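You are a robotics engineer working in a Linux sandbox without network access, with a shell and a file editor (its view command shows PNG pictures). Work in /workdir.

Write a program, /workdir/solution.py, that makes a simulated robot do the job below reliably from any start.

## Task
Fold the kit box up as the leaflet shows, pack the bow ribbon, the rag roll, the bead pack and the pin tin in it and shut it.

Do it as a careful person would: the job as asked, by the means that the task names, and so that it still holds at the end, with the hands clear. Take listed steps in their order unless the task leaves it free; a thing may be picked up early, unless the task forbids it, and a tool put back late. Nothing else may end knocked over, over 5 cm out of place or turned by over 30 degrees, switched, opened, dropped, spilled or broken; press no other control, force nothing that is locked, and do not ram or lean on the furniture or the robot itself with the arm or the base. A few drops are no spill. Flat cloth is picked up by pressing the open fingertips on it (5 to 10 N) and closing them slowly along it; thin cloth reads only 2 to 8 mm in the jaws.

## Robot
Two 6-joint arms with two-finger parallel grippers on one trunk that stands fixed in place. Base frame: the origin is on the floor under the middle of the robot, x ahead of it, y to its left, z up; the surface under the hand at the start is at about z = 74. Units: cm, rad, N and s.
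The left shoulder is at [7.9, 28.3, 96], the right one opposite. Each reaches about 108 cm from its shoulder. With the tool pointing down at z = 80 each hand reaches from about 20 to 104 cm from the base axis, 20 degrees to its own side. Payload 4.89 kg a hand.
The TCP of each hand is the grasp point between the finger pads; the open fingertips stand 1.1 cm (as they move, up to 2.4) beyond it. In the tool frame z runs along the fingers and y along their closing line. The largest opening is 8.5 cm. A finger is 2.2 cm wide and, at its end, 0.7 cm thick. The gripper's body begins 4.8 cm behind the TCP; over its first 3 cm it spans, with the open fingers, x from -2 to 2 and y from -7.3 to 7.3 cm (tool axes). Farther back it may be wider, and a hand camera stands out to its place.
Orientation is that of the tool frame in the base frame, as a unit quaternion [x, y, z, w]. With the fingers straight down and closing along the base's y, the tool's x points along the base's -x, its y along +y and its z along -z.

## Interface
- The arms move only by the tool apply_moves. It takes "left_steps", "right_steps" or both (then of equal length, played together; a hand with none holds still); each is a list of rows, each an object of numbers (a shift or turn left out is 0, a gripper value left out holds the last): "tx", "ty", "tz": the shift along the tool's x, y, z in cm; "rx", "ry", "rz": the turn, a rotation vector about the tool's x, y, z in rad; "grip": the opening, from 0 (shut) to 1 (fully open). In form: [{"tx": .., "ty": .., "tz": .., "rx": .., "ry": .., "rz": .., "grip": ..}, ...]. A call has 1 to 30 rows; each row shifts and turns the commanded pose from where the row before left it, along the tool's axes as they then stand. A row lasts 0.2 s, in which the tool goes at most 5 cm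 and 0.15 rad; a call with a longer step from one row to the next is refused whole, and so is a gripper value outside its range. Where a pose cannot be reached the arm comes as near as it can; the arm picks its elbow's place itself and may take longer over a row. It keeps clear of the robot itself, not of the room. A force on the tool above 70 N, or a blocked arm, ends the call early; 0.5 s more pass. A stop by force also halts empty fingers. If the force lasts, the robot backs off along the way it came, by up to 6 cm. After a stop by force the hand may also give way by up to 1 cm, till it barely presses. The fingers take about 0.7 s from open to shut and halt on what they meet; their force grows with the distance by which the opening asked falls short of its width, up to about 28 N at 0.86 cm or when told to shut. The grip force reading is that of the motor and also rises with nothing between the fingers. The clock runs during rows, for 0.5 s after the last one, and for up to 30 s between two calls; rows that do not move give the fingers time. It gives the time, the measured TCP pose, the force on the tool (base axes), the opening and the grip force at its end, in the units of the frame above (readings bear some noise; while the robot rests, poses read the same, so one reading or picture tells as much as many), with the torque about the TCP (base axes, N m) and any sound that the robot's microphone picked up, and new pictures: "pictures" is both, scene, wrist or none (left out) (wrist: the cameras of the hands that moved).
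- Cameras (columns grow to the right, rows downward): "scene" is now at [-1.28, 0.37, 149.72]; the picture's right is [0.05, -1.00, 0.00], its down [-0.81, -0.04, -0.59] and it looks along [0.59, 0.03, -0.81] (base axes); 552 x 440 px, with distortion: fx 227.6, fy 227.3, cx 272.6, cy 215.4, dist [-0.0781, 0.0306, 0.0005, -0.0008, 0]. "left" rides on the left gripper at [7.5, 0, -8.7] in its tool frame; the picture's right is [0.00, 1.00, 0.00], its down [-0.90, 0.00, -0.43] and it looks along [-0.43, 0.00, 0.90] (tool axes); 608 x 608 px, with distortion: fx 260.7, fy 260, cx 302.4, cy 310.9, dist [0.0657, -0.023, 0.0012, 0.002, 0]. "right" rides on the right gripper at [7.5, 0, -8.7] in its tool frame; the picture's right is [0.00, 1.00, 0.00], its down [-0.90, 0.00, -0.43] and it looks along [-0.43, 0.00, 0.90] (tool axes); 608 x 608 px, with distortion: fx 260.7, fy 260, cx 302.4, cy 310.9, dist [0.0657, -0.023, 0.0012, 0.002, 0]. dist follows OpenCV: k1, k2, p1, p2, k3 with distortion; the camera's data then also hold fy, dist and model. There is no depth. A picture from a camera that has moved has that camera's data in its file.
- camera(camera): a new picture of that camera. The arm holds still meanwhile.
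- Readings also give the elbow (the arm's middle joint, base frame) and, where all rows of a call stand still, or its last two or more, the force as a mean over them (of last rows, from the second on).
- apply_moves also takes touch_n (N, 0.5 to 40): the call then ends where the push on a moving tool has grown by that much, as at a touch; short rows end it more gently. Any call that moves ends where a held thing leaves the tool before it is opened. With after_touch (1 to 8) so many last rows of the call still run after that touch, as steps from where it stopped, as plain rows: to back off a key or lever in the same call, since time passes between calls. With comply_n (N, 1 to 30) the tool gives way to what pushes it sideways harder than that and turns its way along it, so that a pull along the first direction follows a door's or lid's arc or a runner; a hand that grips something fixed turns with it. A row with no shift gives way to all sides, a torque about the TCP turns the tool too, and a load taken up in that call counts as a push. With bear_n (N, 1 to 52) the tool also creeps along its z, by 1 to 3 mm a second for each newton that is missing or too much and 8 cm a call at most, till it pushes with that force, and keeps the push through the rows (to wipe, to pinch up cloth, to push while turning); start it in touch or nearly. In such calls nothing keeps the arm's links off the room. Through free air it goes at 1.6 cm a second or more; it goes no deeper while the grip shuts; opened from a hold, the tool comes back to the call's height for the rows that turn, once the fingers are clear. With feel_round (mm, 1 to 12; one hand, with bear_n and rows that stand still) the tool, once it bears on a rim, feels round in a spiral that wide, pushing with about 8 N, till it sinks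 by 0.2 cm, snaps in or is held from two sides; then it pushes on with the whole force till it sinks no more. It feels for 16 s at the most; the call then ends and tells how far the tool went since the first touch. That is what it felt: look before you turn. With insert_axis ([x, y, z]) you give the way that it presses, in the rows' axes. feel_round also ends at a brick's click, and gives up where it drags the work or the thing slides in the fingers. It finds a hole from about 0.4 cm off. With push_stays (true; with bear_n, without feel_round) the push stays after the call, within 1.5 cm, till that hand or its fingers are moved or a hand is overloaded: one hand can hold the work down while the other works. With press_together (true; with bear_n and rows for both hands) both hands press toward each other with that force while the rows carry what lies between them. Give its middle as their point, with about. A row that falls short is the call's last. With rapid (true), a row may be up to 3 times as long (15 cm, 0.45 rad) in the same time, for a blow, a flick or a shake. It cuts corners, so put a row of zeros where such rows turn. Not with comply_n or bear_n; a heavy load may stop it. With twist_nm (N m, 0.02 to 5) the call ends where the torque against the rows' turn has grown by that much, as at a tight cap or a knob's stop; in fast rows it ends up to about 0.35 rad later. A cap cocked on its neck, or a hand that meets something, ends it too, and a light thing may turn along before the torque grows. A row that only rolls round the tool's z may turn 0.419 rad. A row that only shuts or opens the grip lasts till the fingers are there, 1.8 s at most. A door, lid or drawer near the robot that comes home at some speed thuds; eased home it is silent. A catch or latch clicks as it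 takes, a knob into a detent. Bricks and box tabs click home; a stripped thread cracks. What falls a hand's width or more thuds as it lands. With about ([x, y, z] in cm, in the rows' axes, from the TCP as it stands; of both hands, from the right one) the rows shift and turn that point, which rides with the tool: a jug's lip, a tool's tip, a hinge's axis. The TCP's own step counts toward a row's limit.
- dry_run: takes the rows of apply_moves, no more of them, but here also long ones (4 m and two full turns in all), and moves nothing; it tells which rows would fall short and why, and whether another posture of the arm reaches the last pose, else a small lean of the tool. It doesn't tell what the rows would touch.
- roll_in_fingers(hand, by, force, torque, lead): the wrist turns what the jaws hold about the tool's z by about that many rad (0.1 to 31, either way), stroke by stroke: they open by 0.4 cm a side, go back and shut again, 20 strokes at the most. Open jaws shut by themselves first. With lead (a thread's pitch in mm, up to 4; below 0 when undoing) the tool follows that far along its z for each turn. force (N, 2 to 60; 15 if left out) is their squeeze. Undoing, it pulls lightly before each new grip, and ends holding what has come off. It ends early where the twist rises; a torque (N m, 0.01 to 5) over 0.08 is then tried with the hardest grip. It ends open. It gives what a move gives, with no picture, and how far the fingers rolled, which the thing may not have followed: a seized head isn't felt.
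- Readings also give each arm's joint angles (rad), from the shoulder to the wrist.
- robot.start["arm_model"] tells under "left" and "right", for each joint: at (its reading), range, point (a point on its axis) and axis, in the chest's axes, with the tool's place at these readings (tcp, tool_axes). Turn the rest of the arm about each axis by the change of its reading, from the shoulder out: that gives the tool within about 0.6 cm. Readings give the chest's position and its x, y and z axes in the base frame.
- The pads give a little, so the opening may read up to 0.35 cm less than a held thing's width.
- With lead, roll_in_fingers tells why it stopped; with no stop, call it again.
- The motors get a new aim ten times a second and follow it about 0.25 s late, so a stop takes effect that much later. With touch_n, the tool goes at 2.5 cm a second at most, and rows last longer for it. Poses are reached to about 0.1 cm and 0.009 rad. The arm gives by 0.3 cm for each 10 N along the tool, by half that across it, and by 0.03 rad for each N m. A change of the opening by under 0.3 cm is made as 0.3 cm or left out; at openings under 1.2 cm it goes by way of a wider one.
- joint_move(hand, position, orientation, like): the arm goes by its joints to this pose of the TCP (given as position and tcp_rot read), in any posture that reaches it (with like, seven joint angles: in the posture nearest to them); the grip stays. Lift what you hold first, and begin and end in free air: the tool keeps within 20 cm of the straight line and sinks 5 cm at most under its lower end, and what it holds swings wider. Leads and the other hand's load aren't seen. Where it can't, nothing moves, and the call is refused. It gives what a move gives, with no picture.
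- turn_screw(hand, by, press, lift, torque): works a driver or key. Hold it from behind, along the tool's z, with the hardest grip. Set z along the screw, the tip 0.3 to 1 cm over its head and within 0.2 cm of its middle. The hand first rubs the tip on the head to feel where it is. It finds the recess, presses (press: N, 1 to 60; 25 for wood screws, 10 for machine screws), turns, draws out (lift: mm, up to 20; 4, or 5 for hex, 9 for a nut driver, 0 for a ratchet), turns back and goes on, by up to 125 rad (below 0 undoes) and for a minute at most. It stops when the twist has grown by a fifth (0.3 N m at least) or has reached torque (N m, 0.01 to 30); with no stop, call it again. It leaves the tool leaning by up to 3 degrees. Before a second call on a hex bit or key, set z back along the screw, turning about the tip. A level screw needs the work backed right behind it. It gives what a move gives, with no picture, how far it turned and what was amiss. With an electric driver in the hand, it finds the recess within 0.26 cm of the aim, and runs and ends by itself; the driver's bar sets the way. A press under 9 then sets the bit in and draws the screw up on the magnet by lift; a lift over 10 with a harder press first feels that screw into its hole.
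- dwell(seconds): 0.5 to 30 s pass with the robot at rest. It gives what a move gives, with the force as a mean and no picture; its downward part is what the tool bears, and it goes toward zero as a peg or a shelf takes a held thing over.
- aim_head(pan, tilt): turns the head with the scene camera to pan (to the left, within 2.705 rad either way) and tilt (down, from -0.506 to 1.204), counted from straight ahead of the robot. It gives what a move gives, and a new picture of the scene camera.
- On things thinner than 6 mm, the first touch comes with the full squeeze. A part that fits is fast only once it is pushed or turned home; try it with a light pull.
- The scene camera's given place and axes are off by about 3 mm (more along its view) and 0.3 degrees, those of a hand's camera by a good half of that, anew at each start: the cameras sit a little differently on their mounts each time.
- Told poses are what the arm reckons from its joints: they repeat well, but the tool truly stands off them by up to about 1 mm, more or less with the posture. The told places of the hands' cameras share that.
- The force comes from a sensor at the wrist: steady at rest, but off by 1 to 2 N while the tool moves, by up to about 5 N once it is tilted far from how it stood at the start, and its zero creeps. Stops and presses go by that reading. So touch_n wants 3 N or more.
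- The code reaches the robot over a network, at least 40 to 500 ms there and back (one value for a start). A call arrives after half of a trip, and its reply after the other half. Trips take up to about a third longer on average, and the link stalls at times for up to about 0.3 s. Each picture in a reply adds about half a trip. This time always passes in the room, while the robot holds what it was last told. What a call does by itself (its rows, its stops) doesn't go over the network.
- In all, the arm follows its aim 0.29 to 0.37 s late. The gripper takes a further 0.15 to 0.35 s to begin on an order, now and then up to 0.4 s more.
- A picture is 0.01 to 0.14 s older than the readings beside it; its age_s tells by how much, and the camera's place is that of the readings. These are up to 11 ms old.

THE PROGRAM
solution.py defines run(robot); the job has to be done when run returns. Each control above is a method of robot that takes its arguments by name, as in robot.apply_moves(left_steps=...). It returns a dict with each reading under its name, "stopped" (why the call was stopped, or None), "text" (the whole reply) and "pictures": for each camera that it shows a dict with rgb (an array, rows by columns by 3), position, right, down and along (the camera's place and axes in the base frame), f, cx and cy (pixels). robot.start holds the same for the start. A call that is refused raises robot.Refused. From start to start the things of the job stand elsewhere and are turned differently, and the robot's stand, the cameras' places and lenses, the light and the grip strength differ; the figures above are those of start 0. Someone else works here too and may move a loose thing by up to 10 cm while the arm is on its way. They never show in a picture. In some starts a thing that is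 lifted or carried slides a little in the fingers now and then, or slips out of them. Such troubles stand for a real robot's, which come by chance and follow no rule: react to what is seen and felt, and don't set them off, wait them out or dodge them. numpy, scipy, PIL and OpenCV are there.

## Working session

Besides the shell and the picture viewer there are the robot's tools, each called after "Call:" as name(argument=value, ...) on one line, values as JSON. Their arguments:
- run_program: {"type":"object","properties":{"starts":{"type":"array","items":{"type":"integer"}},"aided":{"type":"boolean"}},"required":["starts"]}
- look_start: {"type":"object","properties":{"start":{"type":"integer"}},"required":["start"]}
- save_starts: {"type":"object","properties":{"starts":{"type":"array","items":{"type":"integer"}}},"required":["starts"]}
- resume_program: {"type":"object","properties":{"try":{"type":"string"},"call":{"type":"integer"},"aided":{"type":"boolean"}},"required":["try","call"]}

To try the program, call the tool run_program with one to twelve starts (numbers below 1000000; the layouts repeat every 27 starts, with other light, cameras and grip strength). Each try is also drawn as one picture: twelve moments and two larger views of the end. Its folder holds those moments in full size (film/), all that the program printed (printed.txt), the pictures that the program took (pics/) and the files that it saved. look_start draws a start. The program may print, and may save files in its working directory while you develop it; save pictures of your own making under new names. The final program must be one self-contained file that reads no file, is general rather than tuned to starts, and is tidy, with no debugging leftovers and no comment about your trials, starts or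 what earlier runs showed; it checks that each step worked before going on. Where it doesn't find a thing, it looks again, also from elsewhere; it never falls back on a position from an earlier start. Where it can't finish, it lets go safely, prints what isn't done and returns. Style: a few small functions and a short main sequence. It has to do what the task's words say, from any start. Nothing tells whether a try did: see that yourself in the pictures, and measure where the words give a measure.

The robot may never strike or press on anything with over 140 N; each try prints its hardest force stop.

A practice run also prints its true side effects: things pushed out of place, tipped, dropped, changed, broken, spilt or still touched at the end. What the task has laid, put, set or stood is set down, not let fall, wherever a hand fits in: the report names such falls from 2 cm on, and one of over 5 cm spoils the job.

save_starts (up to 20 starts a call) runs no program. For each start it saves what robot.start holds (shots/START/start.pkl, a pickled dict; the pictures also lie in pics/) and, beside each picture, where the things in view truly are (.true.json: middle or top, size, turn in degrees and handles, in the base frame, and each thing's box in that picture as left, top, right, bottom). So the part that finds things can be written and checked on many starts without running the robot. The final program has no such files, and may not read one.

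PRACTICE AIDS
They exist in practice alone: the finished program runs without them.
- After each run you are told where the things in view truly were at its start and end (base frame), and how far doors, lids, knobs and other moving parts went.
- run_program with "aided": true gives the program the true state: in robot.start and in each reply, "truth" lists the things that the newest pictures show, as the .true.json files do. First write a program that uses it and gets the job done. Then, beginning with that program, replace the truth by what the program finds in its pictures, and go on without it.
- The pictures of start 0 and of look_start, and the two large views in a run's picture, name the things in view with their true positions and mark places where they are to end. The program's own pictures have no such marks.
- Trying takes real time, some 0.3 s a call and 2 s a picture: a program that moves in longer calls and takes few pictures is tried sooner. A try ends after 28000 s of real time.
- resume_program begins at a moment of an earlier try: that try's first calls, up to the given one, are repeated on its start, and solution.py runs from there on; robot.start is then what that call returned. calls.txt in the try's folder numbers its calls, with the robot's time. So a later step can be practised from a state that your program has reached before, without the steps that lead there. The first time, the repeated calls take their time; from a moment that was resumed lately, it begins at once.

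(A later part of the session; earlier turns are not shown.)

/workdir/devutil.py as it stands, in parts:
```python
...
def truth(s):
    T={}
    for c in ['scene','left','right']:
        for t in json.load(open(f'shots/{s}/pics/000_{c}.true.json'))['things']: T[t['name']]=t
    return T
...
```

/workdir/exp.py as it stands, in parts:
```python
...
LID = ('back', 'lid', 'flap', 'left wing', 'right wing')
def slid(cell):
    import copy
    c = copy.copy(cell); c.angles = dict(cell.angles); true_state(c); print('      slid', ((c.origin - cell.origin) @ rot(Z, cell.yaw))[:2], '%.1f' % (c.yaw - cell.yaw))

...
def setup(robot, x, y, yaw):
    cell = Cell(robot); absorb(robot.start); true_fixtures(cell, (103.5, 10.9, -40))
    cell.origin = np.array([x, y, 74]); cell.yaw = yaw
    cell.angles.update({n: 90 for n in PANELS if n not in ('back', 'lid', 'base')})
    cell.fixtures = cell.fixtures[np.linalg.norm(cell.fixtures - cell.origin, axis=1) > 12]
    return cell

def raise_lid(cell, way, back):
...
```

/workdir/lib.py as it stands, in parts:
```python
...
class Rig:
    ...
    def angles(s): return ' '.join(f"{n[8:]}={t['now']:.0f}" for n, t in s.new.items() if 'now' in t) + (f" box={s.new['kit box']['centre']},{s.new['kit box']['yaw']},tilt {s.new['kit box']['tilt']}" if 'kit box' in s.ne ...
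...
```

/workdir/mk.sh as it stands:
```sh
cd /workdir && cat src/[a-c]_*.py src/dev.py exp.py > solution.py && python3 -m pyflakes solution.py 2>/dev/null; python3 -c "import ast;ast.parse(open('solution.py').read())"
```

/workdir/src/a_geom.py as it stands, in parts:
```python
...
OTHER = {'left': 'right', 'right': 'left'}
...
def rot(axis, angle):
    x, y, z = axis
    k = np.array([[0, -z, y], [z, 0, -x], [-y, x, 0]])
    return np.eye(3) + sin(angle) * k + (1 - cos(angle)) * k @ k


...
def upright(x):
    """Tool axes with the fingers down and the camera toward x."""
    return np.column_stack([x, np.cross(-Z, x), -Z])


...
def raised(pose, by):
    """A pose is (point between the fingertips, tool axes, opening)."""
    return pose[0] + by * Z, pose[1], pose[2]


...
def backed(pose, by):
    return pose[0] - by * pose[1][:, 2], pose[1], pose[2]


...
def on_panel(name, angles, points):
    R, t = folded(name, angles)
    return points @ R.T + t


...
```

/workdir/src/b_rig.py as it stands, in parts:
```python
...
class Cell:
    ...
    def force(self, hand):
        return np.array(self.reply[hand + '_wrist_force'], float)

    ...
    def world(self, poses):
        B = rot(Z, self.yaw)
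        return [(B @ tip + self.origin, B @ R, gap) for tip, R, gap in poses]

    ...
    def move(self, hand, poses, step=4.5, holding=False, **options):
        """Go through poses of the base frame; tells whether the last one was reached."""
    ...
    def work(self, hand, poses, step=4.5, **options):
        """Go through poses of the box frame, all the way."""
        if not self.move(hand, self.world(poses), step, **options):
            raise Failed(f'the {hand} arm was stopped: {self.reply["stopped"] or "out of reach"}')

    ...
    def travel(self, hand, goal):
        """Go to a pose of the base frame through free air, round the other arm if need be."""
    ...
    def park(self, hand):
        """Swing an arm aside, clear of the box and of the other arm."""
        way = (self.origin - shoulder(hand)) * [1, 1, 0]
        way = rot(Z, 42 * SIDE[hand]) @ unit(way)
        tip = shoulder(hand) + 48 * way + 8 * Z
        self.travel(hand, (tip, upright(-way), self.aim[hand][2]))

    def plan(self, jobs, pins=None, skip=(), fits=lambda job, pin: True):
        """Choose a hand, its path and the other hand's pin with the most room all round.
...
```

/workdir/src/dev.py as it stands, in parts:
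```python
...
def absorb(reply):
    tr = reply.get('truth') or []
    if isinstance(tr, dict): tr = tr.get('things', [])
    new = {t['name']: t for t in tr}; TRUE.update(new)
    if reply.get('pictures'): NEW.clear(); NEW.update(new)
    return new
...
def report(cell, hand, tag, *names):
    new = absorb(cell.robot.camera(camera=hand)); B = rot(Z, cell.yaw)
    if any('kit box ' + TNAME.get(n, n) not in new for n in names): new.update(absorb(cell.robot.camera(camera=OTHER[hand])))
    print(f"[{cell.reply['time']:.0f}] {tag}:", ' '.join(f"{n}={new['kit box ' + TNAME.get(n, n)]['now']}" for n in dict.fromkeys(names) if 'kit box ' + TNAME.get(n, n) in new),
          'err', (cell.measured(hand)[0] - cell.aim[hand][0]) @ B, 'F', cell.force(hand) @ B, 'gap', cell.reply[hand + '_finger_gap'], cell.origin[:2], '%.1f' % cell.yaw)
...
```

```bash
cd /workdir; cat exp.py; echo ------; cat exp_all.py; echo -----; cat exp_pack.py; echo ----; cat devutil.py; cat mont.py; cat p.sh; ls
```

```text
LEAD, SINK, TILT, EDGE = 0.4, 0.5, 146, 1.7
LID = ('back', 'lid', 'flap', 'left wing', 'right wing')
def slid(cell):
    import copy
    c = copy.copy(cell); c.angles = dict(cell.angles); true_state(c); print('      slid', ((c.origin - cell.origin) @ rot(Z, cell.yaw))[:2], '%.1f' % (c.yaw - cell.yaw))

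def carried(pose, name, angles):
    R, t = folded(name, angles)
    return R @ pose[0] + t, R @ pose[1], pose[2]

def setup(robot, x, y, yaw):
    cell = Cell(robot); absorb(robot.start); true_fixtures(cell, (103.5, 10.9, -40))
    cell.origin = np.array([x, y, 74]); cell.yaw = yaw
    cell.angles.update({n: 90 for n in PANELS if n not in ('back', 'lid', 'base')})
    cell.fixtures = cell.fixtures[np.linalg.norm(cell.fixtures - cell.origin, axis=1) > 12]
    return cell

def raise_lid(cell, way, back):
    jobs = []
    for s, camera, lean, y in itertools.product((1, -1), (1, -1), (30, 40, 50, 60), (21, 23, 25)):
        grip = np.array([9.7 * s, y, 0.6 + 1.1 * sin(lean)]), rot(X, -lean) @ upright(camera * Y), 0.0
        path, down = ([raised(carried(grip, 'lid', {'back': b, 'lid': l}), 0.05) for b, l in w] for w in (way, back))
        jobs.append((0, [backed(gaping(path[0], 3), 7)] + path[::4] + path[-1:], path, down, (s, camera, lean, y)))
    hand, (_, (above, *_), path, down, info), _ = cell.plan(jobs, skip=LID); print(info)
    cell.park(OTHER[hand])
    cell.travel(hand, cell.world([above])[0])
    cell.work(hand, [gaping(path[0], 3)] + path[:1] * 5, step=2)
    for i in range(0, len(path), 5):
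        cell.work(hand, path[i:i + 5]); report(cell, hand, f'up {way[min(i + 4, len(way) - 1)]}', *LID)
    wing = 'right wing' if info[0] > 0 else 'left wing'
    R, t = folded('lid', dict(zip(('back', 'lid'), back[-1])))
    bent = turned(down[-1], R @ PANELS[wing][1] + t, R @ np.cross(PANELS[wing][2], Z), 10)
    free = gaping(bent, 3.5)
    cell.work(hand, down + [bent] + [free] * 4 + [backed(free, 7)])
    report(cell, hand, 'rest', *LID); true_state(cell)

def shut_lid(cell, along=14.5):
    b0, l0 = cell.angles['back'], cell.angles['lid']
    total = np.linspace(b0 + l0, 180, 35)
    backs = np.interp(total, [b0 + l0, 125, 140, 165, 172, 180], [b0, 78, 83, 85, 87, 90])
    alongs = np.interp(total, [b0 + l0, 125, 180], [15.5, 14, 15])
    jobs = []
    for camera, lean in itertools.product((1,), (0,)):
        leans = np.clip(110 - total, 0, 90)
        path = [(on_panel('lid', {'back': b, 'lid': a - b}, np.array([0, 14.45 + along, 0])) + 1.1 * rot(X, -lean) @ Y, rot(X, -lean) @ upright(camera * Y), 7.0) for a, b, along, lean in zip(total, backs, alongs, leans)]
        first = path[0][0] + 2.5 * Y, path[0][1], 7.0
        jobs.append((abs(lean) / 15, [backed(first, 6), first] + path[::6], path))
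    hand, (_, (above, first, *_), path), _ = cell.plan(jobs, skip=LID)
    cell.park(OTHER[hand])
    cell.travel(hand, cell.world([above])[0])
    cell.work(hand, [first])
    for i, j in ((0, 8), (8, 14), (14, 20), (20, 25), (25, 29), (29, 32), (32, 35)):
        cell.work(hand, path[i:j]); report(cell, hand, f'push {backs[j - 1]:.0f} {total[j - 1] - backs[j - 1]:.0f}', *LID); slid(cell)
    cell.work(hand, [raised(path[-1], -0.7)] * 3); report(cell, hand, 'press', *LID)
    cell.work(hand, [raised(path[-1], 8)], step=1); report(cell, hand, 'free', *LID)
    cell.robot.dwell(seconds=10); report(cell, hand, 'free', *LID)
def run(robot):
    cell = setup(robot, 65.34, -6.72, -132.3)
    cell.angles.update(back=34.1, lid=-1)
    raise_lid(cell, np.linspace((34.1, -1), (40, 56), 15), np.linspace((40, 56), (42, 25), 8))
    shut_lid(cell)
    absorb(robot.camera(camera='scene'))
------
LEAD, SINK, TILT, EDGE = 0.4, 0.5, 146, 1.7
def pack_true(cell, name, spot):
    t = TRUE[name]; c = np.array(t['centre'], float); c[2] = 75.3
    width = min(t['size'][:2]); yaw = TRUE['goods board']['yaw']
    B = rot(Z, -cell.yaw)
    jobs = []
    for a, b in itertools.product((0, 180) if name == 'bead pack' else (0, 45, 90, 135, 180, 225, 270, 315), (1, -1)):
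        take = B @ (c - cell.origin), B @ upright(heading(yaw + a)), width + 2
        put = np.array([*spot, 0.75]), upright(b * Y), width + 1
        jobs.append((0, [raised(take, 9), take, raised(put, 9), put]))
    hand, (_, (over, take, above, put)), _ = cell.plan(jobs)
    cell.park(OTHER[hand])
    cell.travel(hand, cell.world([over])[0])
    held = width - 1.5
    cell.work(hand, [take] + [gaping(take, held)] * 5 + [gaping(over, held)])
    cell.travel(hand, cell.world([gaping(above, held)])[0])
    cell.work(hand, [gaping(put, held)] + [put] * 4 + [above], step=2.5)

def run(robot):
    global TILT
    cell = Cell(robot); absorb(robot.start); true_state(cell)
    fix = lambda: true_fixtures(cell, (103.5, 10.9, -40))
    fix()
    TILT = 149
    for n in ('left side', 'right side'): fold_up(cell, n, 5.35, 140, (0, -3, 3))
    for n in ('left front ear', 'right front ear', 'left back ear', 'right back ear'): fold_ear(cell, n)
    tip_over(cell, 'front')
    roll_in(cell)
    TILT = 146
    fold_up(cell, 'left wing', 4.5, 168, (0,))
    fold_up(cell, 'right wing', 4.5, 168, (0,))
    fold_up(cell, 'flap', 4.5, 172, (0,))
    cell.park('right'); cell.park('left'); absorb(robot.camera(camera='scene')); true_state(cell)
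    for name, spot in zip(('bow ribbon', 'rag roll', 'bead pack', 'pin tin'), ((3.6, 4), (3.6, -3), (-3.6, 4), (-3.6, -3))):
        t = TRUE.pop(name); fix(); TRUE[name] = t
        cell.fixtures = cell.fixtures[cell.fixtures[:, 2] > 75.1]
        pack_true(cell, name, spot); TRUE.pop(name)
    cell.park('right'); cell.park('left'); absorb(robot.camera(camera='scene')); true_state(cell); print(cell.origin, cell.yaw, cell.angles)
-----
def pack_true(cell, name, spot):
    t = TRUE[name]; c = np.array(t['centre'], float); c[2] = 75.3
    width = min(t['size'][:2]); yaw = TRUE['goods board']['yaw']
    B = rot(Z, -cell.yaw)
    jobs = []
    for a, b in itertools.product((0, 180) if name == 'bead pack' else (0, 45, 90, 135, 180, 225, 270, 315), (1, -1)):
        take = B @ (c - cell.origin), B @ upright(heading(yaw + a)), width + 2
        put = np.array([*spot, 0.75]), upright(b * Y), width + 1
        jobs.append((0, [raised(take, 9), take, raised(put, 9), put]))
    hand, (_, (over, take, above, put)), _ = cell.plan(jobs)
    cell.park(OTHER[hand])
    cell.travel(hand, cell.world([over])[0])
    held = width - 1.5
    cell.work(hand, [take] + [gaping(take, held)] * 5 + [gaping(over, held)])
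    cell.travel(hand, cell.world([gaping(above, held)])[0])
    cell.work(hand, [gaping(put, held)] + [put] * 4 + [above], step=2.5)


def pack_all(cell):
    fix = lambda: true_fixtures(cell, (103.5, 10.9, -40))
    for name, spot in zip(('bow ribbon', 'rag roll', 'bead pack', 'pin tin'), ((3.6, 3), (-3.6, 3), (3.6, -3.5), (-3.6, -3.5))):
        t = TRUE.pop(name); fix(); TRUE[name] = t
        cell.fixtures = cell.fixtures[cell.fixtures[:, 2] > 75.1]
        pack_true(cell, name, spot); TRUE.pop(name)
----
import json,pickle,numpy as np,cv2
from PIL import Image
def truth(s):
    T={}
    for c in ['scene','left','right']:
        for t in json.load(open(f'shots/{s}/pics/000_{c}.true.json'))['things']: T[t['name']]=t
    return T
def start(s): return pickle.load(open(f'shots/{s}/start.pkl','rb'))
def loadpic(path):
    d=json.load(open(path+'.json')); d={k:(np.array(v,float) if isinstance(v,list) else v) for k,v in d.items()}
    d['rgb']=np.array(Image.open(path+'.png').convert('RGB')); return d
def project(pic,P):
    d=np.asarray(P,float)-pic['position']; z=d@pic['along']; zz=np.where(z>0.1,z,np.nan)
    x=d@pic['right']/zz; y=d@pic['down']/zz
    k1,k2,p1,p2,k3=pic['dist']; r2=x*x+y*y; g=1+k1*r2+k2*r2*r2+k3*r2**3
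    g=np.where(r2<2.6,g,np.nan)
    return np.stack([pic['f']*(x*g+2*p1*x*y+p2*(r2+2*x*x))+pic['cx'],pic['fy']*(y*g+p1*(r2+2*y*y)+2*p2*x*y)+pic['cy']],-1)
def rz(a): return np.array([[np.cos(a),-np.sin(a),0],[np.sin(a),np.cos(a),0],[0,0,1]])
def ortho(pic,c,yaw,xr,yr,ppc,z):
    xs=np.arange(xr[0],xr[1],1/ppc); ys=np.arange(yr[1],yr[0],-1/ppc)
    X,Y=np.meshgrid(xs,ys); P=np.stack([X,Y,0*X],-1)@rz(yaw).T+[c[0],c[1],z]
    uv=np.nan_to_num(project(pic,P),nan=-9).astype(np.float32)
    return cv2.remap(pic['rgb'],uv[...,0],uv[...,1],cv2.INTER_CUBIC)
def montage(ims,cols,path,scale=1):
    ims=[Image.fromarray(m) if isinstance(m,np.ndarray) else (Image.open(m) if isinstance(m,str) else m) for m in ims]
    w=max(m.size[0] for m in ims);h=max(m.size[1] for m in ims)
    W=Image.new('RGB',(w*cols,h*((len(ims)+cols-1)//cols)))
    for i,m in enumerate(ims): W.paste(m,((i%cols)*w,(i//cols)*h))
    if scale!=1: W=W.resize((int(W.size[0]*scale),int(W.size[1]*scale)),Image.LANCZOS)
    W.save(path)
import sys,glob,cv2,numpy as np
d=glob.glob(f'runs/{sys.argv[1]}*')[0]; size=int(sys.argv[2]); ims=[]
for n in sys.argv[3:]:
    f=glob.glob(f'{d}/pics/{n}*.png')[0]; im=cv2.imread(f); im=cv2.resize(im,(size,size*im.shape[0]//im.shape[1]),interpolation=cv2.INTER_AREA)
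    im=np.pad(im,((0,size-im.shape[0]),(0,0),(0,0))); cv2.putText(im,n,(5,20),0,0.6,(0,255,255),2); ims.append(im)
c=min(len(ims),max(1,1250//size))
while len(ims)%c: ims.append(0*ims[0])
cv2.imwrite('m1.png',np.vstack([np.hstack(ims[i:i+c]) for i in range(0,len(ims),c)]))
d=$(ls -d /workdir/runs/* | tail -${2:-1} | head -1); cut -c1-${1:-170} $d/printed.txt
devutil.py
exp.py
exp_all.py
exp_ear.py
exp_lid0.py
exp_pack.py
exp_roll1.py
exp_roll2.py
exp_roll3.py
exp_roll4.py
exp_tip.py
lib.py
m1.png
m2.png
mk.sh
mont.py
old_c_fold.py
p.sh
parts.py
pics
runs
shots
show_truth.py
solution.py
src
start0
t1.py
t2.py
t3.py
t4.py
```

Call:
resume_program(try="065_start14", call=290, aided=true)

```text
start 14: the program crashed; ended at 944 s after 11 calls; force stops 0; side effects: none; picture: runs/068_start14/film.png
truly, at the start (base frame, cm): kit box middle [69.3, -9.6, 74.1], turned -134.0 degrees; bow ribbon middle [44.9, 9.8, 76.1], turned -54.0 degrees; kit box inside top [69.4, -9.7, 74.3], turned -134.0 degrees; rag roll middle [51.8, 14.8, 76.2], turned -54.0 degrees; bead pack middle [58.5, 19.6, 76.1], turned -54.0 degrees; pin tin middle [65.2, 24.4, 76.0], turned -54.0 degrees; kit box right front ear middle [52.0, -10.7, 74.1], turned to -0.0 degrees (shut 90.0, open 0.0); kit box right side middle [60.4, -18.8, 74.1], turned to -0.0 degrees (shut 90.0, open 0.0); kit box front wall middle [60.8, -1.4, 74.1], turned to -0.0 degrees (shut 90.0, open 0.0); kit box wall top middle [58.6, 0.7, 74.1], turned to -0.0 degrees (shut 90.0, open 0.0); kit box right back ear middle [68.9, -26.9, 74.1], turned to 0.0 degrees (shut 90.0, open 0.0); goods board middle [55.1, 17.1, 74.4], turned -54.0 degrees; kit box inner wall middle [56.5, 2.7, 74.1],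 turned to -0.0 degrees (shut 90.0, open 0.0); kit box back wall middle [77.8, -17.8, 74.1], turned to -0.0 degrees (shut 90.0, open 0.0); kit box left front ear middle [69.7, 7.8, 74.1], turned to -0.0 degrees (shut 90.0, open 0.0); kit box left side middle [78.2, -0.3, 74.1], turned to 0.0 degrees (shut 90.0, open 0.0)
truly, at the end (base frame, cm): kit box middle [65.6, -6.7, 74.1], turned -133.0 degrees; bow ribbon middle [65.3, -11.5, 75.5], turned 137.0 degrees; kit box inside top [65.7, -6.8, 74.3], turned -133.0 degrees; rag roll middle [70.1, -6.2, 75.6], turned -44.0 degrees; bead pack middle [60.6, -7.2, 75.5], turned 137.0 degrees; pin tin middle [65.4, -1.8, 75.4], turned -43.0 degrees; kit box right lid wing middle [69.9, -24.0, 86.8], turned to 90.8 degrees (shut 90.0, open 0.0); kit box lid middle [77.8, -18.2, 85.6], turned to 21.4 degrees (shut 90.0, open 0.0); kit box lid flap middle [79.0, -19.3, 94.3], turned to 92.2 degrees (shut 90.0, open 0.0); kit box right back ear middle [67.0, -17.9, 76.8], turned to 91.8 degrees (shut 90.0, open 0.0); kit box right side middle [58.6, -14.1, 76.8], turned to 89.9 degrees (shut 90.0, open 0.0); kit box back wall middle [73.7, -14.3, 76.0], turned to 43.1 degrees (shut 90.0, open 0.0); kit box left lid wing middle [83.1, -10.0, 86.8], turned to 91.4 degrees (shut 90.0, open 0.0); kit box left back ear middle [76.9, -7.4, 76.8], turned to 92.5 degrees (shut 90.0, open 0.0); kit box wall top middle [59.1, -0.6, 79.5], turned to 87.9 degrees (shut 90.0, open 0.0); kit box front wall middle [58.9, -0.4, 76.8], turned to 89.5 degrees (shut 90.0, open 0.0)
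truly, parts that move: kit box right front ear turns from 90 (shut) to 0 (open) degrees: -0 at the start, -0 to -0 on the way, -0 at the end; kit box right side turns from 90 (shut) to 0 (open) degrees: -0 at the start, -0 to 89.9 on the way, 89.9 at the end; kit box front wall turns from 90 (shut) to 0 (open) degrees: -0 at the start, -0 to 89.5 on the way, 89.5 at the end; kit box wall top turns from 90 (shut) to 0 (open) degrees: -0 at the start, -0 to 88 on the way, 87.9 at the end; kit box right back ear turns from 90 (shut) to 0 (open) degrees: 0 at the start, 0 to 91.8 on the way, 91.8 at the end; kit box inner wall turns from 90 (shut) to 0 (open) degrees: -0 at the start, -0 to -0 on the way, -0 at the end; kit box back wall turns from 90 (shut) to 0 (open) degrees: -0 at the start, -0 to 46.5 on the way, 43.1 at the end; kit box left front ear turns from 90 (shut) to 0 (open) degrees: -0 at the start, -0 to -0 on the way, -0 at the end
   plan right room 3.9
(1, 1, 30, 21)
[933] up [35.79 15.29]: back=40.0 lid=11.0 flap=92.2 left wing=91.4 right wing=90.0 err [ 0.05 -0.12  0.21] F [1.3  0.51 4.  ] gap 0.29 [65.34 -6.72] -132.3
[936] up [37.89 35.64]: back=44.9 lid=27.0 flap=92.2 left wing=91.4 right wing=90.1 err [ 0.05 -0.02  0.31] F [2.7  1.78 5.8 ] gap 0.29 [65.34 -6.72] -132.3
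[938] up [40. 56.]: back=46.2 lid=48.5 flap=92.2 left wing=91.4 right wing=89.6 err [ 0.09 -0.01  0.29] F [1.99 3.16 7.5 ] gap 0.29 [65.34 -6.72] -132.3
[943] rest: back=43.1 lid=21.4 flap=92.2 left wing=91.4 right wing=90.8 err [ 0.08 -0.04 -0.07] F [ 0.58  0.26 -0.4 ] gap 3.48 [65.34 -6.72] -132.3
   plan right room -6.5
      joints [-6.48 -2.47 -0.77  7.58 15.04 17.83 18.94 19.64] things [  inf   inf   inf   inf   inf   inf 11.36  6.96] [0 0 0 0 0 0 0 0] table [15.8  15.8  15.8  15.8  15.8  15.8  15.8  12.53]
Traceback (most recent call last):
  File "solution.py", line 725, in run
    shut_lid(cell)
    ~~~~~~~~^^^^^^
  File "solution.py", line 712, in shut_lid
    hand, (_, (above, first, *_), path), _ = cell.plan(jobs, skip=LID)
                                             ~~~~~~~~~^^^^^^^^^^^^^^^^
  File "solution.py", line 357, in plan
    raise Failed('no way to place the hands')
<run_path>.Failed: no way to place the hands
```

```bash
cd /workdir; python3 - <<'E'
s=open('exp.py').read()
i=s.index('def shut_lid'); 
s=s[:i]+'''def behind_lid(back, lid, along, R, gap=7.0):
    """Fingers against the lid's back, or against its top edge while that stands out farther."""
    point, edge = on_panel('lid', {'back': back, 'lid': lid}, np.array([[0, 14.45 + along, 0], [0, 31.9, 0]]))
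    return np.array([0, max(point[1], edge[1]) + 1.1, point[2]]), R, gap

def shut_lid(cell):
    b0, l0 = cell.angles['back'], cell.angles['lid']
    total = np.linspace(b0 + l0, 180, 35)
    backs = np.interp(total, [b0 + l0, 125, 140, 165, 172, 180], [b0, 78, 83, 85, 87, 90])
    alongs = np.interp(total, [b0 + l0, 125, 180], [15, 14.5, 15])
    jobs = []
    for camera in (-1, 1):
        path = [behind_lid(b, a - b, along, upright(camera * Y)) for a, b, along in zip(total, backs, alongs)]
        first = path[0][0] + 2.5 * Y, path[0][1], 7.0
        jobs.append((camera / 2, [backed(first, 6), first] + path[::6], path))
    hand, (_, (above, first, *_), path), _ = cell.plan(jobs, skip=LID)
    cell.park(OTHER[hand])
    cell.travel(hand, cell.world([above])[0])
    cell.work(hand, [first])
    for i, j in ((0, 8), (8, 14), (14, 20), (20, 25), (25, 29), (29, 32), (32, 35)):
        cell.work(hand, path[i:j]); report(cell, hand, f'push {backs[j - 1]:.0f} {total[j - 1] - backs[j - 1]:.0f}', *LID); slid(cell)
    cell.work(hand, [raised(path[-1], -0.7)] * 3); report(cell, hand, 'press', *LID)
    cell.work(hand, [raised(path[-1], 8)], step=1); report(cell, hand, 'free', *LID)
    cell.robot.dwell(seconds=10); report(cell, hand, 'free', *LID)
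def run(robot):
    cell = setup(robot, 65.34, -6.72, -132.3)
    cell.angles.update(back=34.1, lid=-1)
    raise_lid(cell, np.linspace((34.1, -1), (40, 56), 15), np.linspace((40, 56), (42, 25), 8))
    shut_lid(cell)
    absorb(robot.camera(camera='scene'))
'''
open('exp.py','w').write(s)
E
sh mk.sh
```

```text
(no output)
```

Call:
resume_program(try="065_start14", call=290, aided=true)

```text
start 14: the program crashed; ended at 979 s after 30 calls; force stops 1, the hardest at 74 N; side effects: kit lid is still touched; picture: runs/069_start14/film.png
truly, at the start (base frame, cm): kit box middle [69.3, -9.6, 74.1], turned -134.0 degrees; bow ribbon middle [44.9, 9.8, 76.1], turned -54.0 degrees; kit box inside top [69.4, -9.7, 74.3], turned -134.0 degrees; rag roll middle [51.8, 14.8, 76.2], turned -54.0 degrees; bead pack middle [58.5, 19.6, 76.1], turned -54.0 degrees; pin tin middle [65.2, 24.4, 76.0], turned -54.0 degrees; kit box right front ear middle [52.0, -10.7, 74.1], turned to -0.0 degrees (shut 90.0, open 0.0); kit box right side middle [60.4, -18.8, 74.1], turned to -0.0 degrees (shut 90.0, open 0.0); kit box front wall middle [60.8, -1.4, 74.1], turned to -0.0 degrees (shut 90.0, open 0.0); kit box wall top middle [58.6, 0.7, 74.1], turned to -0.0 degrees (shut 90.0, open 0.0); kit box right back ear middle [68.9, -26.9, 74.1], turned to 0.0 degrees (shut 90.0, open 0.0); goods board middle [55.1, 17.1, 74.4], turned -54.0 degrees; kit box inner wall middle [56.5, 2.7, 74.1], turned to -0.0 degrees (shut 90.0, open 0.0); kit box back wall middle [77.8, -17.8, 74.1], turned to -0.0 degrees (shut 90.0, open 0.0); kit box left front ear middle [69.7, 7.8, 74.1], turned to -0.0 degrees (shut 90.0, open 0.0); kit box left side middle [78.2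, -0.3, 74.1], turned to 0.0 degrees (shut 90.0, open 0.0)
truly, at the end (base frame, cm): kit box middle [65.3, -6.1, 74.1], turned -132.0 degrees; kit box inside top [65.4, -6.2, 74.3], turned -132.0 degrees; rag roll middle [69.8, -5.6, 75.6], turned -43.0 degrees; pin tin middle [64.9, -1.2, 75.4], turned -42.0 degrees; kit box lid middle [65.8, -6.6, 81.7], turned to 75.0 degrees (shut 90.0, open 0.0); kit box lid flap middle [59.3, -0.7, 81.8], turned to 91.8 degrees (shut 90.0, open 0.0); kit box wall top middle [58.7, -0.1, 79.4], turned to 95.1 degrees (shut 90.0, open 0.0); kit box inner wall middle [59.0, -0.4, 76.8], turned to 84.4 degrees (shut 90.0, open 0.0); kit box front wall middle [58.5, 0.1, 76.8], turned to 89.5 degrees (shut 90.0, open 0.0); kit box left lid wing middle [71.7, 1.1, 79.8], turned to 91.4 degrees (shut 90.0, open 0.0); kit box right lid wing middle [58.7, -13.2, 79.8], turned to 90.7 degrees (shut 90.0, open 0.0); kit box left side middle [72.1, 1.4, 76.8], turned to 89.8 degrees (shut 90.0, open 0.0); kit box right side middle [58.4, -13.6, 76.8], turned to 89.9 degrees (shut 90.0, open 0.0); kit box back wall middle [72.0, -12.3, 76.8], turned to 90.0 degrees (shut 90.0, open 0.0); kit box left back ear middle [76.5, -6.6, 76.8], turned to 94.2 degrees (shut 90.0, open 0.0); goods board middle [55.1, 17.1, 74.4], turned -54.0 degrees
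truly, parts that move: kit box right front ear turns from 90 (shut) to 0 (open) degrees: -0 at the start, -0 to -0 on the way, -0 at the end; kit box right side turns from 90 (shut) to 0 (open) degrees: -0 at the start, -0 to 89.9 on the way, 89.9 at the end; kit box front wall turns from 90 (shut) to 0 (open) degrees: -0 at the start, -0 to 89.5 on the way, 89.5 at the end; kit box wall top turns from 90 (shut) to 0 (open) degrees: -0 at the start, -0 to 95.2 on the way, 95.1 at the end; kit box right back ear turns from 90 (shut) to 0 (open) degrees: 0 at the start, 0 to 96.1 on the way, 96.1 at the end; kit box inner wall turns from 90 (shut) to 0 (open) degrees: -0 at the start, -0 to 91.3 on the way, 84.4 at the end; kit box back wall turns from 90 (shut) to 0 (open) degrees: -0 at the start, -0 to 90.8 on the way, 90 at the end; kit box left front ear turns from 90 (shut) to 0 (open) degrees: -0 at the start, -0 to -0 on the way, -0 at the end
[943] rest: back=42.9 lid=22.0 flap=92.2 left wing=91.4 right wing=90.8 err [ 0.07 -0.08  0.02] F [ 0.65  0.18 -0.7 ] gap 3.48 [65.34 -6.72] -132.3
   plan right room 6.9
[959] push 57 32: back=60.8 lid=27.1 flap=92.2 left wing=91.4 right wing=90.7 err [ 0.08 -0.08 -0.05] F [-0.27  0.57 -0.2 ] gap 7.0 [65.58 -6.59] -133.3
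      slid [ 0.01 -0.  ] -0.0
[962] push 69 40: back=75.0 lid=32.2 flap=92.2 left wing=91.4 right wing=90.7 err [ 0.1  -0.01 -0.04] F [-1.17  0.95 -0.5 ] gap 7.0 [65.58 -6.59] -133.3
      slid [ 0.01 -0.02] -0.0
[965] push 79 50: back=88.6 lid=38.5 flap=92.2 left wing=91.4 right wing=90.7 err [ 0.09 -0.02 -0.06] F [-0.67  1.29  0.2 ] gap 7.0 [65.58 -6.59] -133.3
      slid [ 0.01 -0.01] -0.0
[968] push 83 63: back=90.5 lid=53.8 flap=92.2 left wing=91.4 right wing=90.7 err [ 0.08 -0.03  0.  ] F [-0.39  1.28  0.3 ] gap 7.0 [65.58 -6.59] -133.3
      slid [-0.03 -0.29] 0.6
[971] push 85 75: back=90.5 lid=68.4 flap=92.2 left wing=91.4 right wing=90.7 err [ 0.12 -0.05 -0.05] F [-0.39  1.14  0.8 ] gap 7.0 [65.58 -6.59] -133.3
      slid [-0.05 -0.33] 0.8
[974] push 86 83: back=90.5 lid=74.3 flap=92.1 left wing=91.4 right wing=90.7 err [0.06 0.19 1.03] F [ 1.73  6.03 20.4 ] gap 7.15 [65.58 -6.59] -133.3
      slid [-0.13 -0.55] 0.8
[977] push 90 90: back=90.8 lid=74.3 flap=92.6 left wing=91.4 right wing=90.7 err [0.01 0.83 3.19] F [ 8.61 18.42 56.5 ] gap 8.8 [65.58 -6.59] -133.3
      slid [-0.14 -0.58] 0.9
   ! right stops so far: 1, the hardest at 74 N | stopped in row 3 (right hand): the force on the tool passed its limit at 74 N (the readings are from after the stop); the commanded pose is now the measured one
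Traceback (most recent call last):
  File "solution.py", line 729, in run
    shut_lid(cell)
    ~~~~~~~~^^^^^^
  File "solution.py", line 722, in shut_lid
    cell.work(hand, [raised(path[-1], -0.7)] * 3); report(cell, hand, 'press', *LID)
    ~~~~~~~~~^^^^^^^^^^^^^^^^^^^^^^^^^^^^^^^^^^^^
  File "solution.py", line 285, in work
    raise Failed(f'the {hand} arm was stopped: {self.reply["stopped"] or "out of reach"}')
<run_path>.Failed: the right arm was stopped: stopped in row 3 (right hand): the force on the tool passed its limit at 74 N (the readings are from after the stop); the commanded pose is now the measured one
```

```bash
cd /workdir; python3 - <<'E'
s=open('exp.py').read()
i=s.index('def behind_lid'); 
s=s[:i]+'''def astride_lid(state, camera):
    """The rear fingertip against the lid's back, or against its top edge while that stands out farther."""
    back, total, along, tilt, gap = state
    point, edge = on_panel('lid', {'back': back, 'lid': total - back}, np.array([[0, 14.45 + along, 0], [0, 31.9, 0]]))
    turn = rot(X, tilt)
    return np.array([0, max(point[1], edge[1]), point[2]]) - gap / 2 * turn @ Y, turn @ upright(camera * X), gap

def shut_lid(cell):
    b0, l0 = cell.angles['back'], cell.angles['lid']
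    keys = np.array([(b0, b0 + l0, 15, 0, 8), (62, 90, 14.5, 0, 8), (88, 128, 14.3, 0, 8), (90, 148, 14.3, 10, 7), (90, 159, 14.3, 20, 5.5),
            (90, 159, 14.3, 20, 3.3), (90, 168, 14.3, 24, 3.1), (90, 169, 14.3, 10, 5), (90, 174, 14.3, 0, 5), (90, 180, 14.3, 0, 5)])
    jobs = []
    for camera in (-1, 1):
        path = [astride_lid(k, camera) for k in keys]
        first = path[0][0] + 1.5 * Y, *path[0][1:]
        jobs.append((0, [backed(first, 6), first] + path, camera))
    hand, (_, (above, first, *_), camera), _ = cell.plan(jobs, skip=LID)
    cell.park(OTHER[hand])
    cell.travel(hand, cell.world([above])[0])
    cell.work(hand, [first])
    for a, b in zip(keys, keys[1:]):
        path = [astride_lid(k, camera) for k in np.linspace(a, b, 8)[1:]]
        cell.work(hand, path); report(cell, hand, f'push {b}', *LID); slid(cell)
        if cell.force(hand)[2] > 25: break
    cell.work(hand, [raised(path[-1], -0.5)] * 3); report(cell, hand, 'press', *LID)
    cell.work(hand, [raised(path[-1], 8)], step=1); report(cell, hand, 'free', *LID)
    cell.robot.dwell(seconds=10); report(cell, hand, 'free', *LID)
def run(robot):
    cell = setup(robot, 65.34, -6.72, -132.3)
    cell.angles.update(back=34.1, lid=-1)
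    raise_lid(cell, np.linspace((34.1, -1), (40, 56), 15), np.linspace((40, 56), (42, 25), 8))
    shut_lid(cell)
    absorb(robot.camera(camera='scene'))
'''
open('exp.py','w').write(s)
E
sh mk.sh
```

```text
(no output)
```

Call:
resume_program(try="065_start14", call=290, aided=true)

```text
start 14: the program ran to its end; ended at 1005 s after 47 calls; force stops 0; side effects: kit lid is still touched; picture: runs/070_start14/film.png
truly, at the start (base frame, cm): kit box middle [69.3, -9.6, 74.1], turned -134.0 degrees; bow ribbon middle [44.9, 9.8, 76.1], turned -54.0 degrees; kit box inside top [69.4, -9.7, 74.3], turned -134.0 degrees; rag roll middle [51.8, 14.8, 76.2], turned -54.0 degrees; bead pack middle [58.5, 19.6, 76.1], turned -54.0 degrees; pin tin middle [65.2, 24.4, 76.0], turned -54.0 degrees; kit box right front ear middle [52.0, -10.7, 74.1], turned to -0.0 degrees (shut 90.0, open 0.0); kit box right side middle [60.4, -18.8, 74.1], turned to -0.0 degrees (shut 90.0, open 0.0); kit box front wall middle [60.8, -1.4, 74.1], turned to -0.0 degrees (shut 90.0, open 0.0); kit box wall top middle [58.6, 0.7, 74.1], turned to -0.0 degrees (shut 90.0, open 0.0); kit box right back ear middle [68.9, -26.9, 74.1], turned to 0.0 degrees (shut 90.0, open 0.0); goods board middle [55.1, 17.1, 74.4], turned -54.0 degrees; kit box inner wall middle [56.5, 2.7, 74.1], turned to -0.0 degrees (shut 90.0, open 0.0); kit box back wall middle [77.8, -17.8, 74.1], turned to -0.0 degrees (shut 90.0, open 0.0); kit box left front ear middle [69.7, 7.8, 74.1], turned to -0.0 degrees (shut 90.0, open 0.0); kit box left side middle [78.2, -0.3, 74.1], turned to 0.0 degrees (shut 90.0, open 0.0)
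truly, at the end (base frame, cm): kit box middle [65.4, -6.5, 74.1], turned -133.0 degrees; bow ribbon middle [65.1, -11.3, 75.5], turned 137.0 degrees; bead pack middle [60.3, -6.8, 75.5], turned 136.0 degrees; pin tin middle [65.1, -1.5, 75.4], turned -43.0 degrees; kit box lid flap middle [60.7, -2.0, 85.7], turned to 92.3 degrees (shut 90.0, open 0.0); kit box wall top middle [58.9, -0.4, 79.5], turned to 87.9 degrees (shut 90.0, open 0.0); kit box lid middle [66.9, -7.9, 83.6], turned to 67.1 degrees (shut 90.0, open 0.0); kit box inner wall middle [59.2, -0.7, 76.9], turned to 91.3 degrees (shut 90.0, open 0.0); kit box front wall middle [58.7, -0.2, 76.8], turned to 89.5 degrees (shut 90.0, open 0.0); kit box right lid wing middle [59.3, -14.1, 81.9], turned to 90.6 degrees (shut 90.0, open 0.0); kit box left lid wing middle [72.6, 0.0, 81.9], turned to 91.4 degrees (shut 90.0, open 0.0); kit box right side middle [58.4, -13.9, 76.8], turned to 89.8 degrees (shut 90.0, open 0.0); kit box left side middle [72.4, 0.9, 76.8], turned to 89.5 degrees (shut 90.0, open 0.0); kit box back wall middle [72.3, -12.9, 76.8], turned to 84.3 degrees (shut 90.0, open 0.0); goods board middle [55.1, 17.1, 74.4], turned -54.0 degrees
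truly, parts that move: kit box right front ear turns from 90 (shut) to 0 (open) degrees: -0 at the start, -0 to 89.6 on the way, 89.6 at the end; kit box right side turns from 90 (shut) to 0 (open) degrees: -0 at the start, -0 to 89.9 on the way, 89.8 at the end; kit box front wall turns from 90 (shut) to 0 (open) degrees: -0 at the start, -0 to 89.5 on the way, 89.5 at the end; kit box wall top turns from 90 (shut) to 0 (open) degrees: -0 at the start, -0 to 88 on the way, 87.9 at the end; kit box right back ear turns from 90 (shut) to 0 (open) degrees: 0 at the start, 0 to 91.8 on the way, 91.8 at the end; kit box inner wall turns from 90 (shut) to 0 (open) degrees: -0 at the start, -0 to 91.3 on the way, 91.3 at the end; kit box back wall turns from 90 (shut) to 0 (open) degrees: -0 at the start, -0 to 90.5 on the way, 84.3 at the end; kit box left front ear turns from 90 (shut) to 0 (open) degrees: -0 at the start, -0 to -0 on the way, -0 at the end
ight wing=89.6 err [ 0.09 -0.    0.31] F [2.3  3.71 7.3 ] gap 0.29 [65.34 -6.72] -132.3
[943] rest: back=42.5 lid=21.7 flap=92.2 left wing=91.4 right wing=90.8 err [ 0.05 -0.03 -0.01] F [ 0.67  0.61 -0.7 ] gap 3.48 [65.34 -6.72] -132.3
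   plan right room 2.0
[955] push [62.  90.  14.5  0.   8. ]: back=63.0 lid=27.1 flap=92.2 left wing=91.4 right wing=90.7 err [ 0.07 -0.05 -0.03] F [-1.03  0.95 -0.5 ] gap 8.01 [65.49 -6.55] -133.4
      slid [-0.01 -0.01] -0.1
[958] push [ 88.  128.   14.3   0.    8. ]: lid=37.5 flap=92.2 left wing=91.4 right wing=90.7 err [ 0.06 -0.06 -0.03] F [-0.6   1.22  0.1 ] gap 8.01 [65.49 -6.55] -133.4
      slid [ 0.02 -2.24] 1.4
[962] push [ 90.  148.   14.3  10.    7. ]: back=90.5 lid=56.6 flap=92.2 left wing=91.4 right wing=90.7 err [ 0.05 -0.08  0.03] F [-0.39  1.28  0.5 ] gap 7.08 [65.49 -6.55] -133.4
      slid [ 0.   -0.22] 0.2
[965] push [ 90.  159.   14.3  20.    5.5]: lid=67.8 flap=92.2 left wing=91.4 right wing=90.7 err [ 0.1  -0.11  0.01] F [0.16 0.7  0.6 ] gap 5.57 [65.49 -6.55] -133.4
      slid [ 0.02 -0.28] 0.1
[969] push [ 90.  159.   14.3  20.    3.3]: lid=68.8 flap=108.4 left wing=91.4 right wing=90.7 err [ 0.1  -0.08  0.01] F [-0.94 -0.61  0.7 ] gap 3.23 [65.49 -6.55] -133.4
      slid [ 0.01 -0.16] 0.2
[972] push [ 90.  168.   14.3  24.    3.1]: lid=78.5 flap=105.5 left wing=91.4 right wing=90.7 err [ 0.09 -0.04  0.03] F [-0.5  -0.06  0.6 ] gap 3.23 [65.49 -6.55] -133.4
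      slid [ 0.01 -0.08] 0.0
[977] push [ 90.  169.   14.3  10.    5. ]: lid=78.5 flap=96.3 left wing=91.4 right wing=90.7 err [ 0.12 -0.1   0.04] F [-0.28  0.15  0.  ] gap 5.08 [65.49 -6.55] -133.4
      slid [ 0.01 -0.11] 0.1
[981] push [ 90.  174.   14.3   0.    5. ]: lid=83.5 flap=95.0 left wing=91.4 right wing=90.7 err [ 0.1  -0.08  0.03] F [-0.57  0.02  0.7 ] gap 5.13 [65.49 -6.55] -133.4
      slid [ 0.01 -0.13] 0.1
[985] push [ 90.  180.   14.3   0.    5. ]: lid=89.9 flap=92.4 left wing=91.4 right wing=90.7 err [ 0.09 -0.02  0.01] F [-0.22 -0.21  1.1 ] gap 5.08 [65.49 -6.55] -133.4
      slid [ 0.   -0.11] 0.1
[988] press: lid=91.8 flap=92.3 left wing=91.4 right wing=90.7 err [ 0.1  -0.03  0.03] F [-0.77  0.38  1.3 ] gap 5.13 [65.49 -6.55] -133.4
[992] free: back=84.3 lid=67.1 flap=92.3 left wing=91.4 right wing=90.7 err [ 0.07 -0.08 -0.02] F [-0.62  0.51 -0.7 ] gap 5.08 [65.49 -6.55] -133.4
[992] free: back=84.3 lid=67.1 flap=92.3 left wing=91.4 right wing=90.6 err [ 0.07 -0.08 -0.02] F [-0.62  0.51 -0.7 ] gap 5.08 [65.49 -6.55] -133.4
```

```bash
cd /workdir; ls runs/070*/pics | tail -20; python3 - <<'E'
from devutil import *
T=truth(14)
for n,t in T.items():
    if n in('kit box','kit box lid','kit box lid flap','kit box left lid wing','kit box inner wall','kit box inside') or 'leaf' in n: print(t)
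print(list(T))
E
ls pics | head -30; ls *.png
```

```text
375_left.json
375_left.png
377_right.json
377_right.png
378_left.json
378_left.png
380_right.json
380_right.png
381_left.json
381_left.png
383_right.json
383_right.png
384_left.json
384_left.png
386_right.json
386_right.png
388_right.json
388_right.png
389_scene.json
389_scene.png
{'name': 'kit box', 'centre': [69.3, -9.6, 74.1], 'size': [20.3, 18.3, 0.3], 'yaw': -134.0, 'tilt': 0, 'foot_top_z': [74.0, 74.3], 'box': [255, 264, 436, 418]}
{'name': 'kit box inside', 'top': [69.4, -9.7, 74.3], 'size': [17.6, 14.6], 'yaw': -134.0}
{'name': 'kit box inner wall', 'centre': [56.5, 2.7, 74.1], 'handles': [[55.2, 4.0, 74.1]], 'moves': 'turns', 'axis': [0.69, 0.72, 0.0], 'pivot': [58.4, 0.9, 74.1], 'now': -0.0, 'shut_open': [90.0, 0.0], 'box': [381, 199, 503, 328]}
['kit box', 'bow ribbon', 'kit box inside', 'rag roll', 'bead pack', 'pin tin', 'kit box right front ear', 'kit box right side', 'kit box front wall', 'kit box wall top', 'kit box right back ear', 'goods board', 'kit box inner wall', 'kit box back wall', 'kit box left front ear', 'kit box left side']
m1.png
m2.png
```

View /workdir/runs/070_start14/film.png

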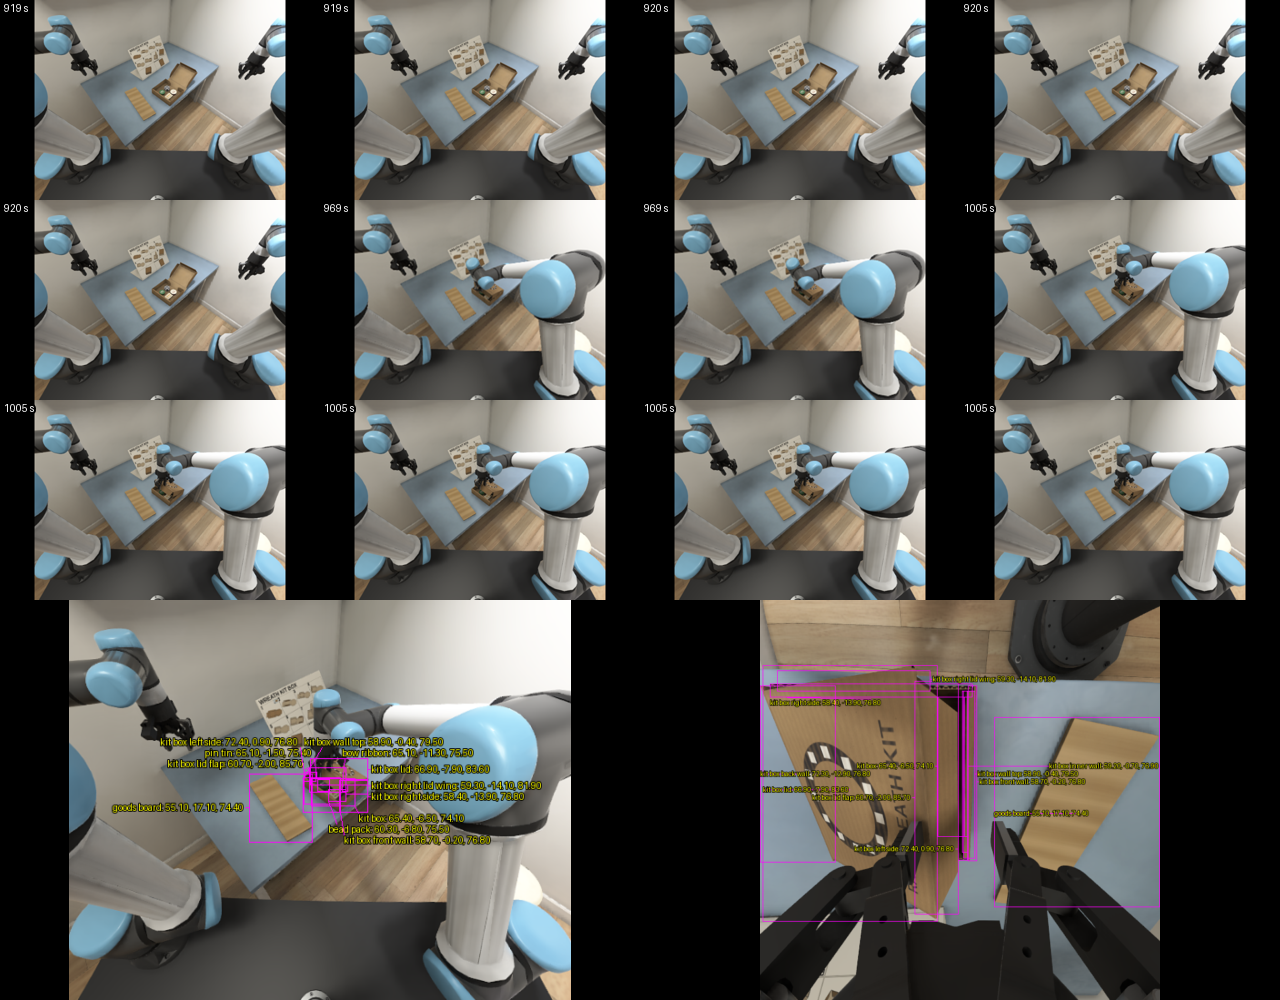

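```bash
cd /workdir; ls runs | head -8; ls runs/001*/pics runs/002*/pics runs/001* runs/002* | head -80; ls pics
```

```text
003_start6
004_start14
005_start1
006_start1
007_start1
008_start2
009_start2
010_start1ls: cannot access 'runs/001*/pics': No such file or directory
ls: cannot access 'runs/002*/pics': No such file or directory
ls: cannot access 'runs/001*': No such file or directory
ls: cannot access 'runs/002*': No such file or directory
```

```bash
cd /workdir; ls runs/003*/pics runs/004*/pics; ls runs/003* runs/004*
```

```text
runs/003_start6/pics:
000_left.json
000_left.png
000_right.json
000_right.png
000_scene.json
000_scene.png
004_right.json
004_right.png
005_right.json
005_right.png
006_right.json
006_right.png
008_right.json
008_right.png
009_right.json
009_right.png
010_right.json
010_right.png
011_right.json
011_right.png
011_scene.json
011_scene.png

runs/004_start14/pics:
000_left.json
000_left.png
000_right.json
000_right.png
000_scene.json
000_scene.png
080_right.json
080_right.png
080_scene.json
080_scene.png
runs/003_start6:
calls.txt
film
film.png
pics
printed.txt
solution.py

runs/004_start14:
calls.txt
film
film.png
pics
printed.txt
solution.py
```

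```bash
cd /workdir; python3 mont.py 003 400 004 005 006 008 009 010
```

```text
(no output)
```

View /workdir/m1.png

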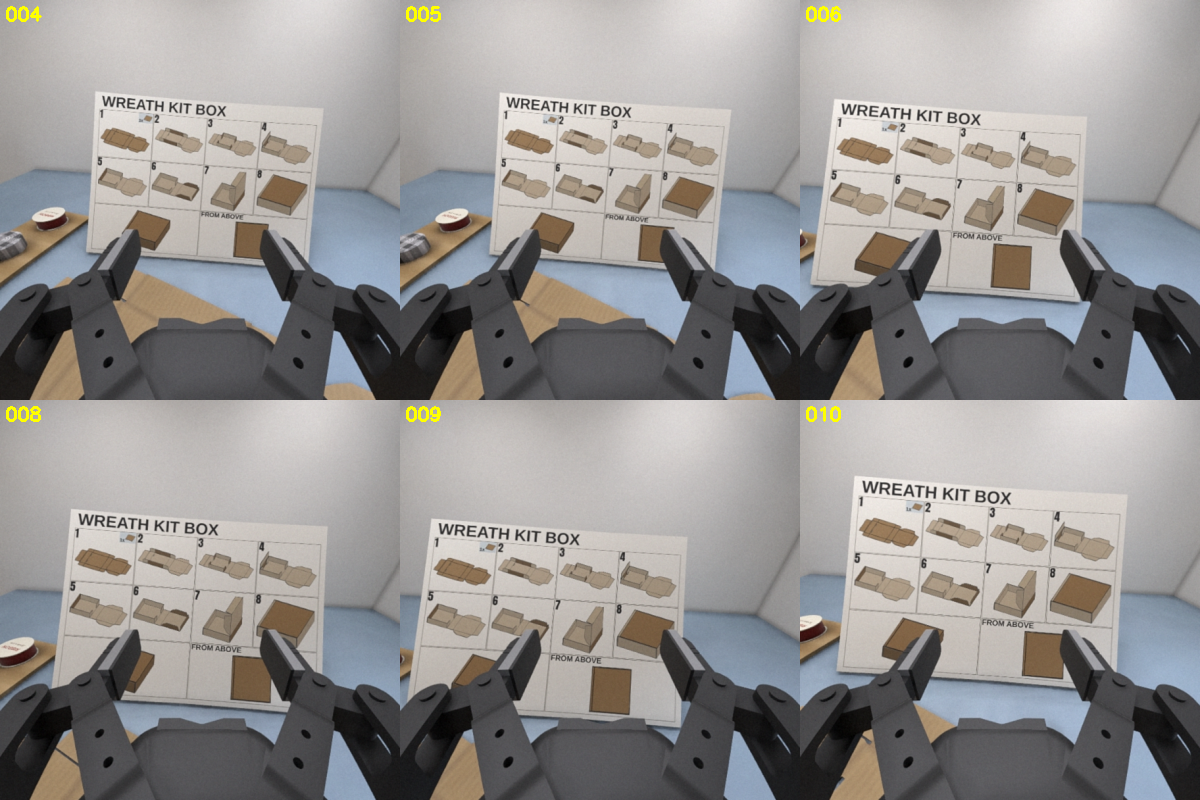

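```bash
cd /workdir; tail -22 runs/070*/calls.txt | cut -c1-150; cp exp.py exp_lid1.py; python3 - <<'E'
s=open('exp.py').read()
i=s.index('def run'); 
s=s[:i]+'''def run(robot):
    cell = setup(robot, 65.4, -6.5, -133.3)
    cell.angles.update(back=90, lid=90)
    hand = 'right'; p = cell.aim[hand]
    for d in (0.4, 0.8, 1.2):
        cell.move(hand, [raised(p, -d)] * 3); report(cell, hand, 'press', *LID)
    cell.robot.dwell(seconds=30); report(cell, hand, 'held', *LID)
    cell.robot.dwell(seconds=30); report(cell, hand, 'held', *LID)
    for d in (0, 1, 2, 4, 8, 16, 22):
        cell.move(hand, [raised(p, d)] * 3, step=1); report(cell, hand, 'up %s' % d, *LID)
'''
open('exp.py','w').write(s)
E
sh mk.sh
```

```text
316 969.2 s camera
317 969.8 s camera
318 972.5 s apply_moves
319 973.0 s camera
320 973.6 s camera
321 977.0 s apply_moves
322 977.5 s camera
323 978.1 s camera
324 980.8 s apply_moves
325 981.2 s camera
326 981.9 s camera
327 984.6 s apply_moves
328 985.1 s camera
329 985.8 s camera
330 987.7 s apply_moves
331 988.1 s camera
332 988.8 s camera
333 992.0 s apply_moves
334 992.4 s camera
335 1003.6 s dwell
336 1004.0 s camera
337 1004.6 s camera
```

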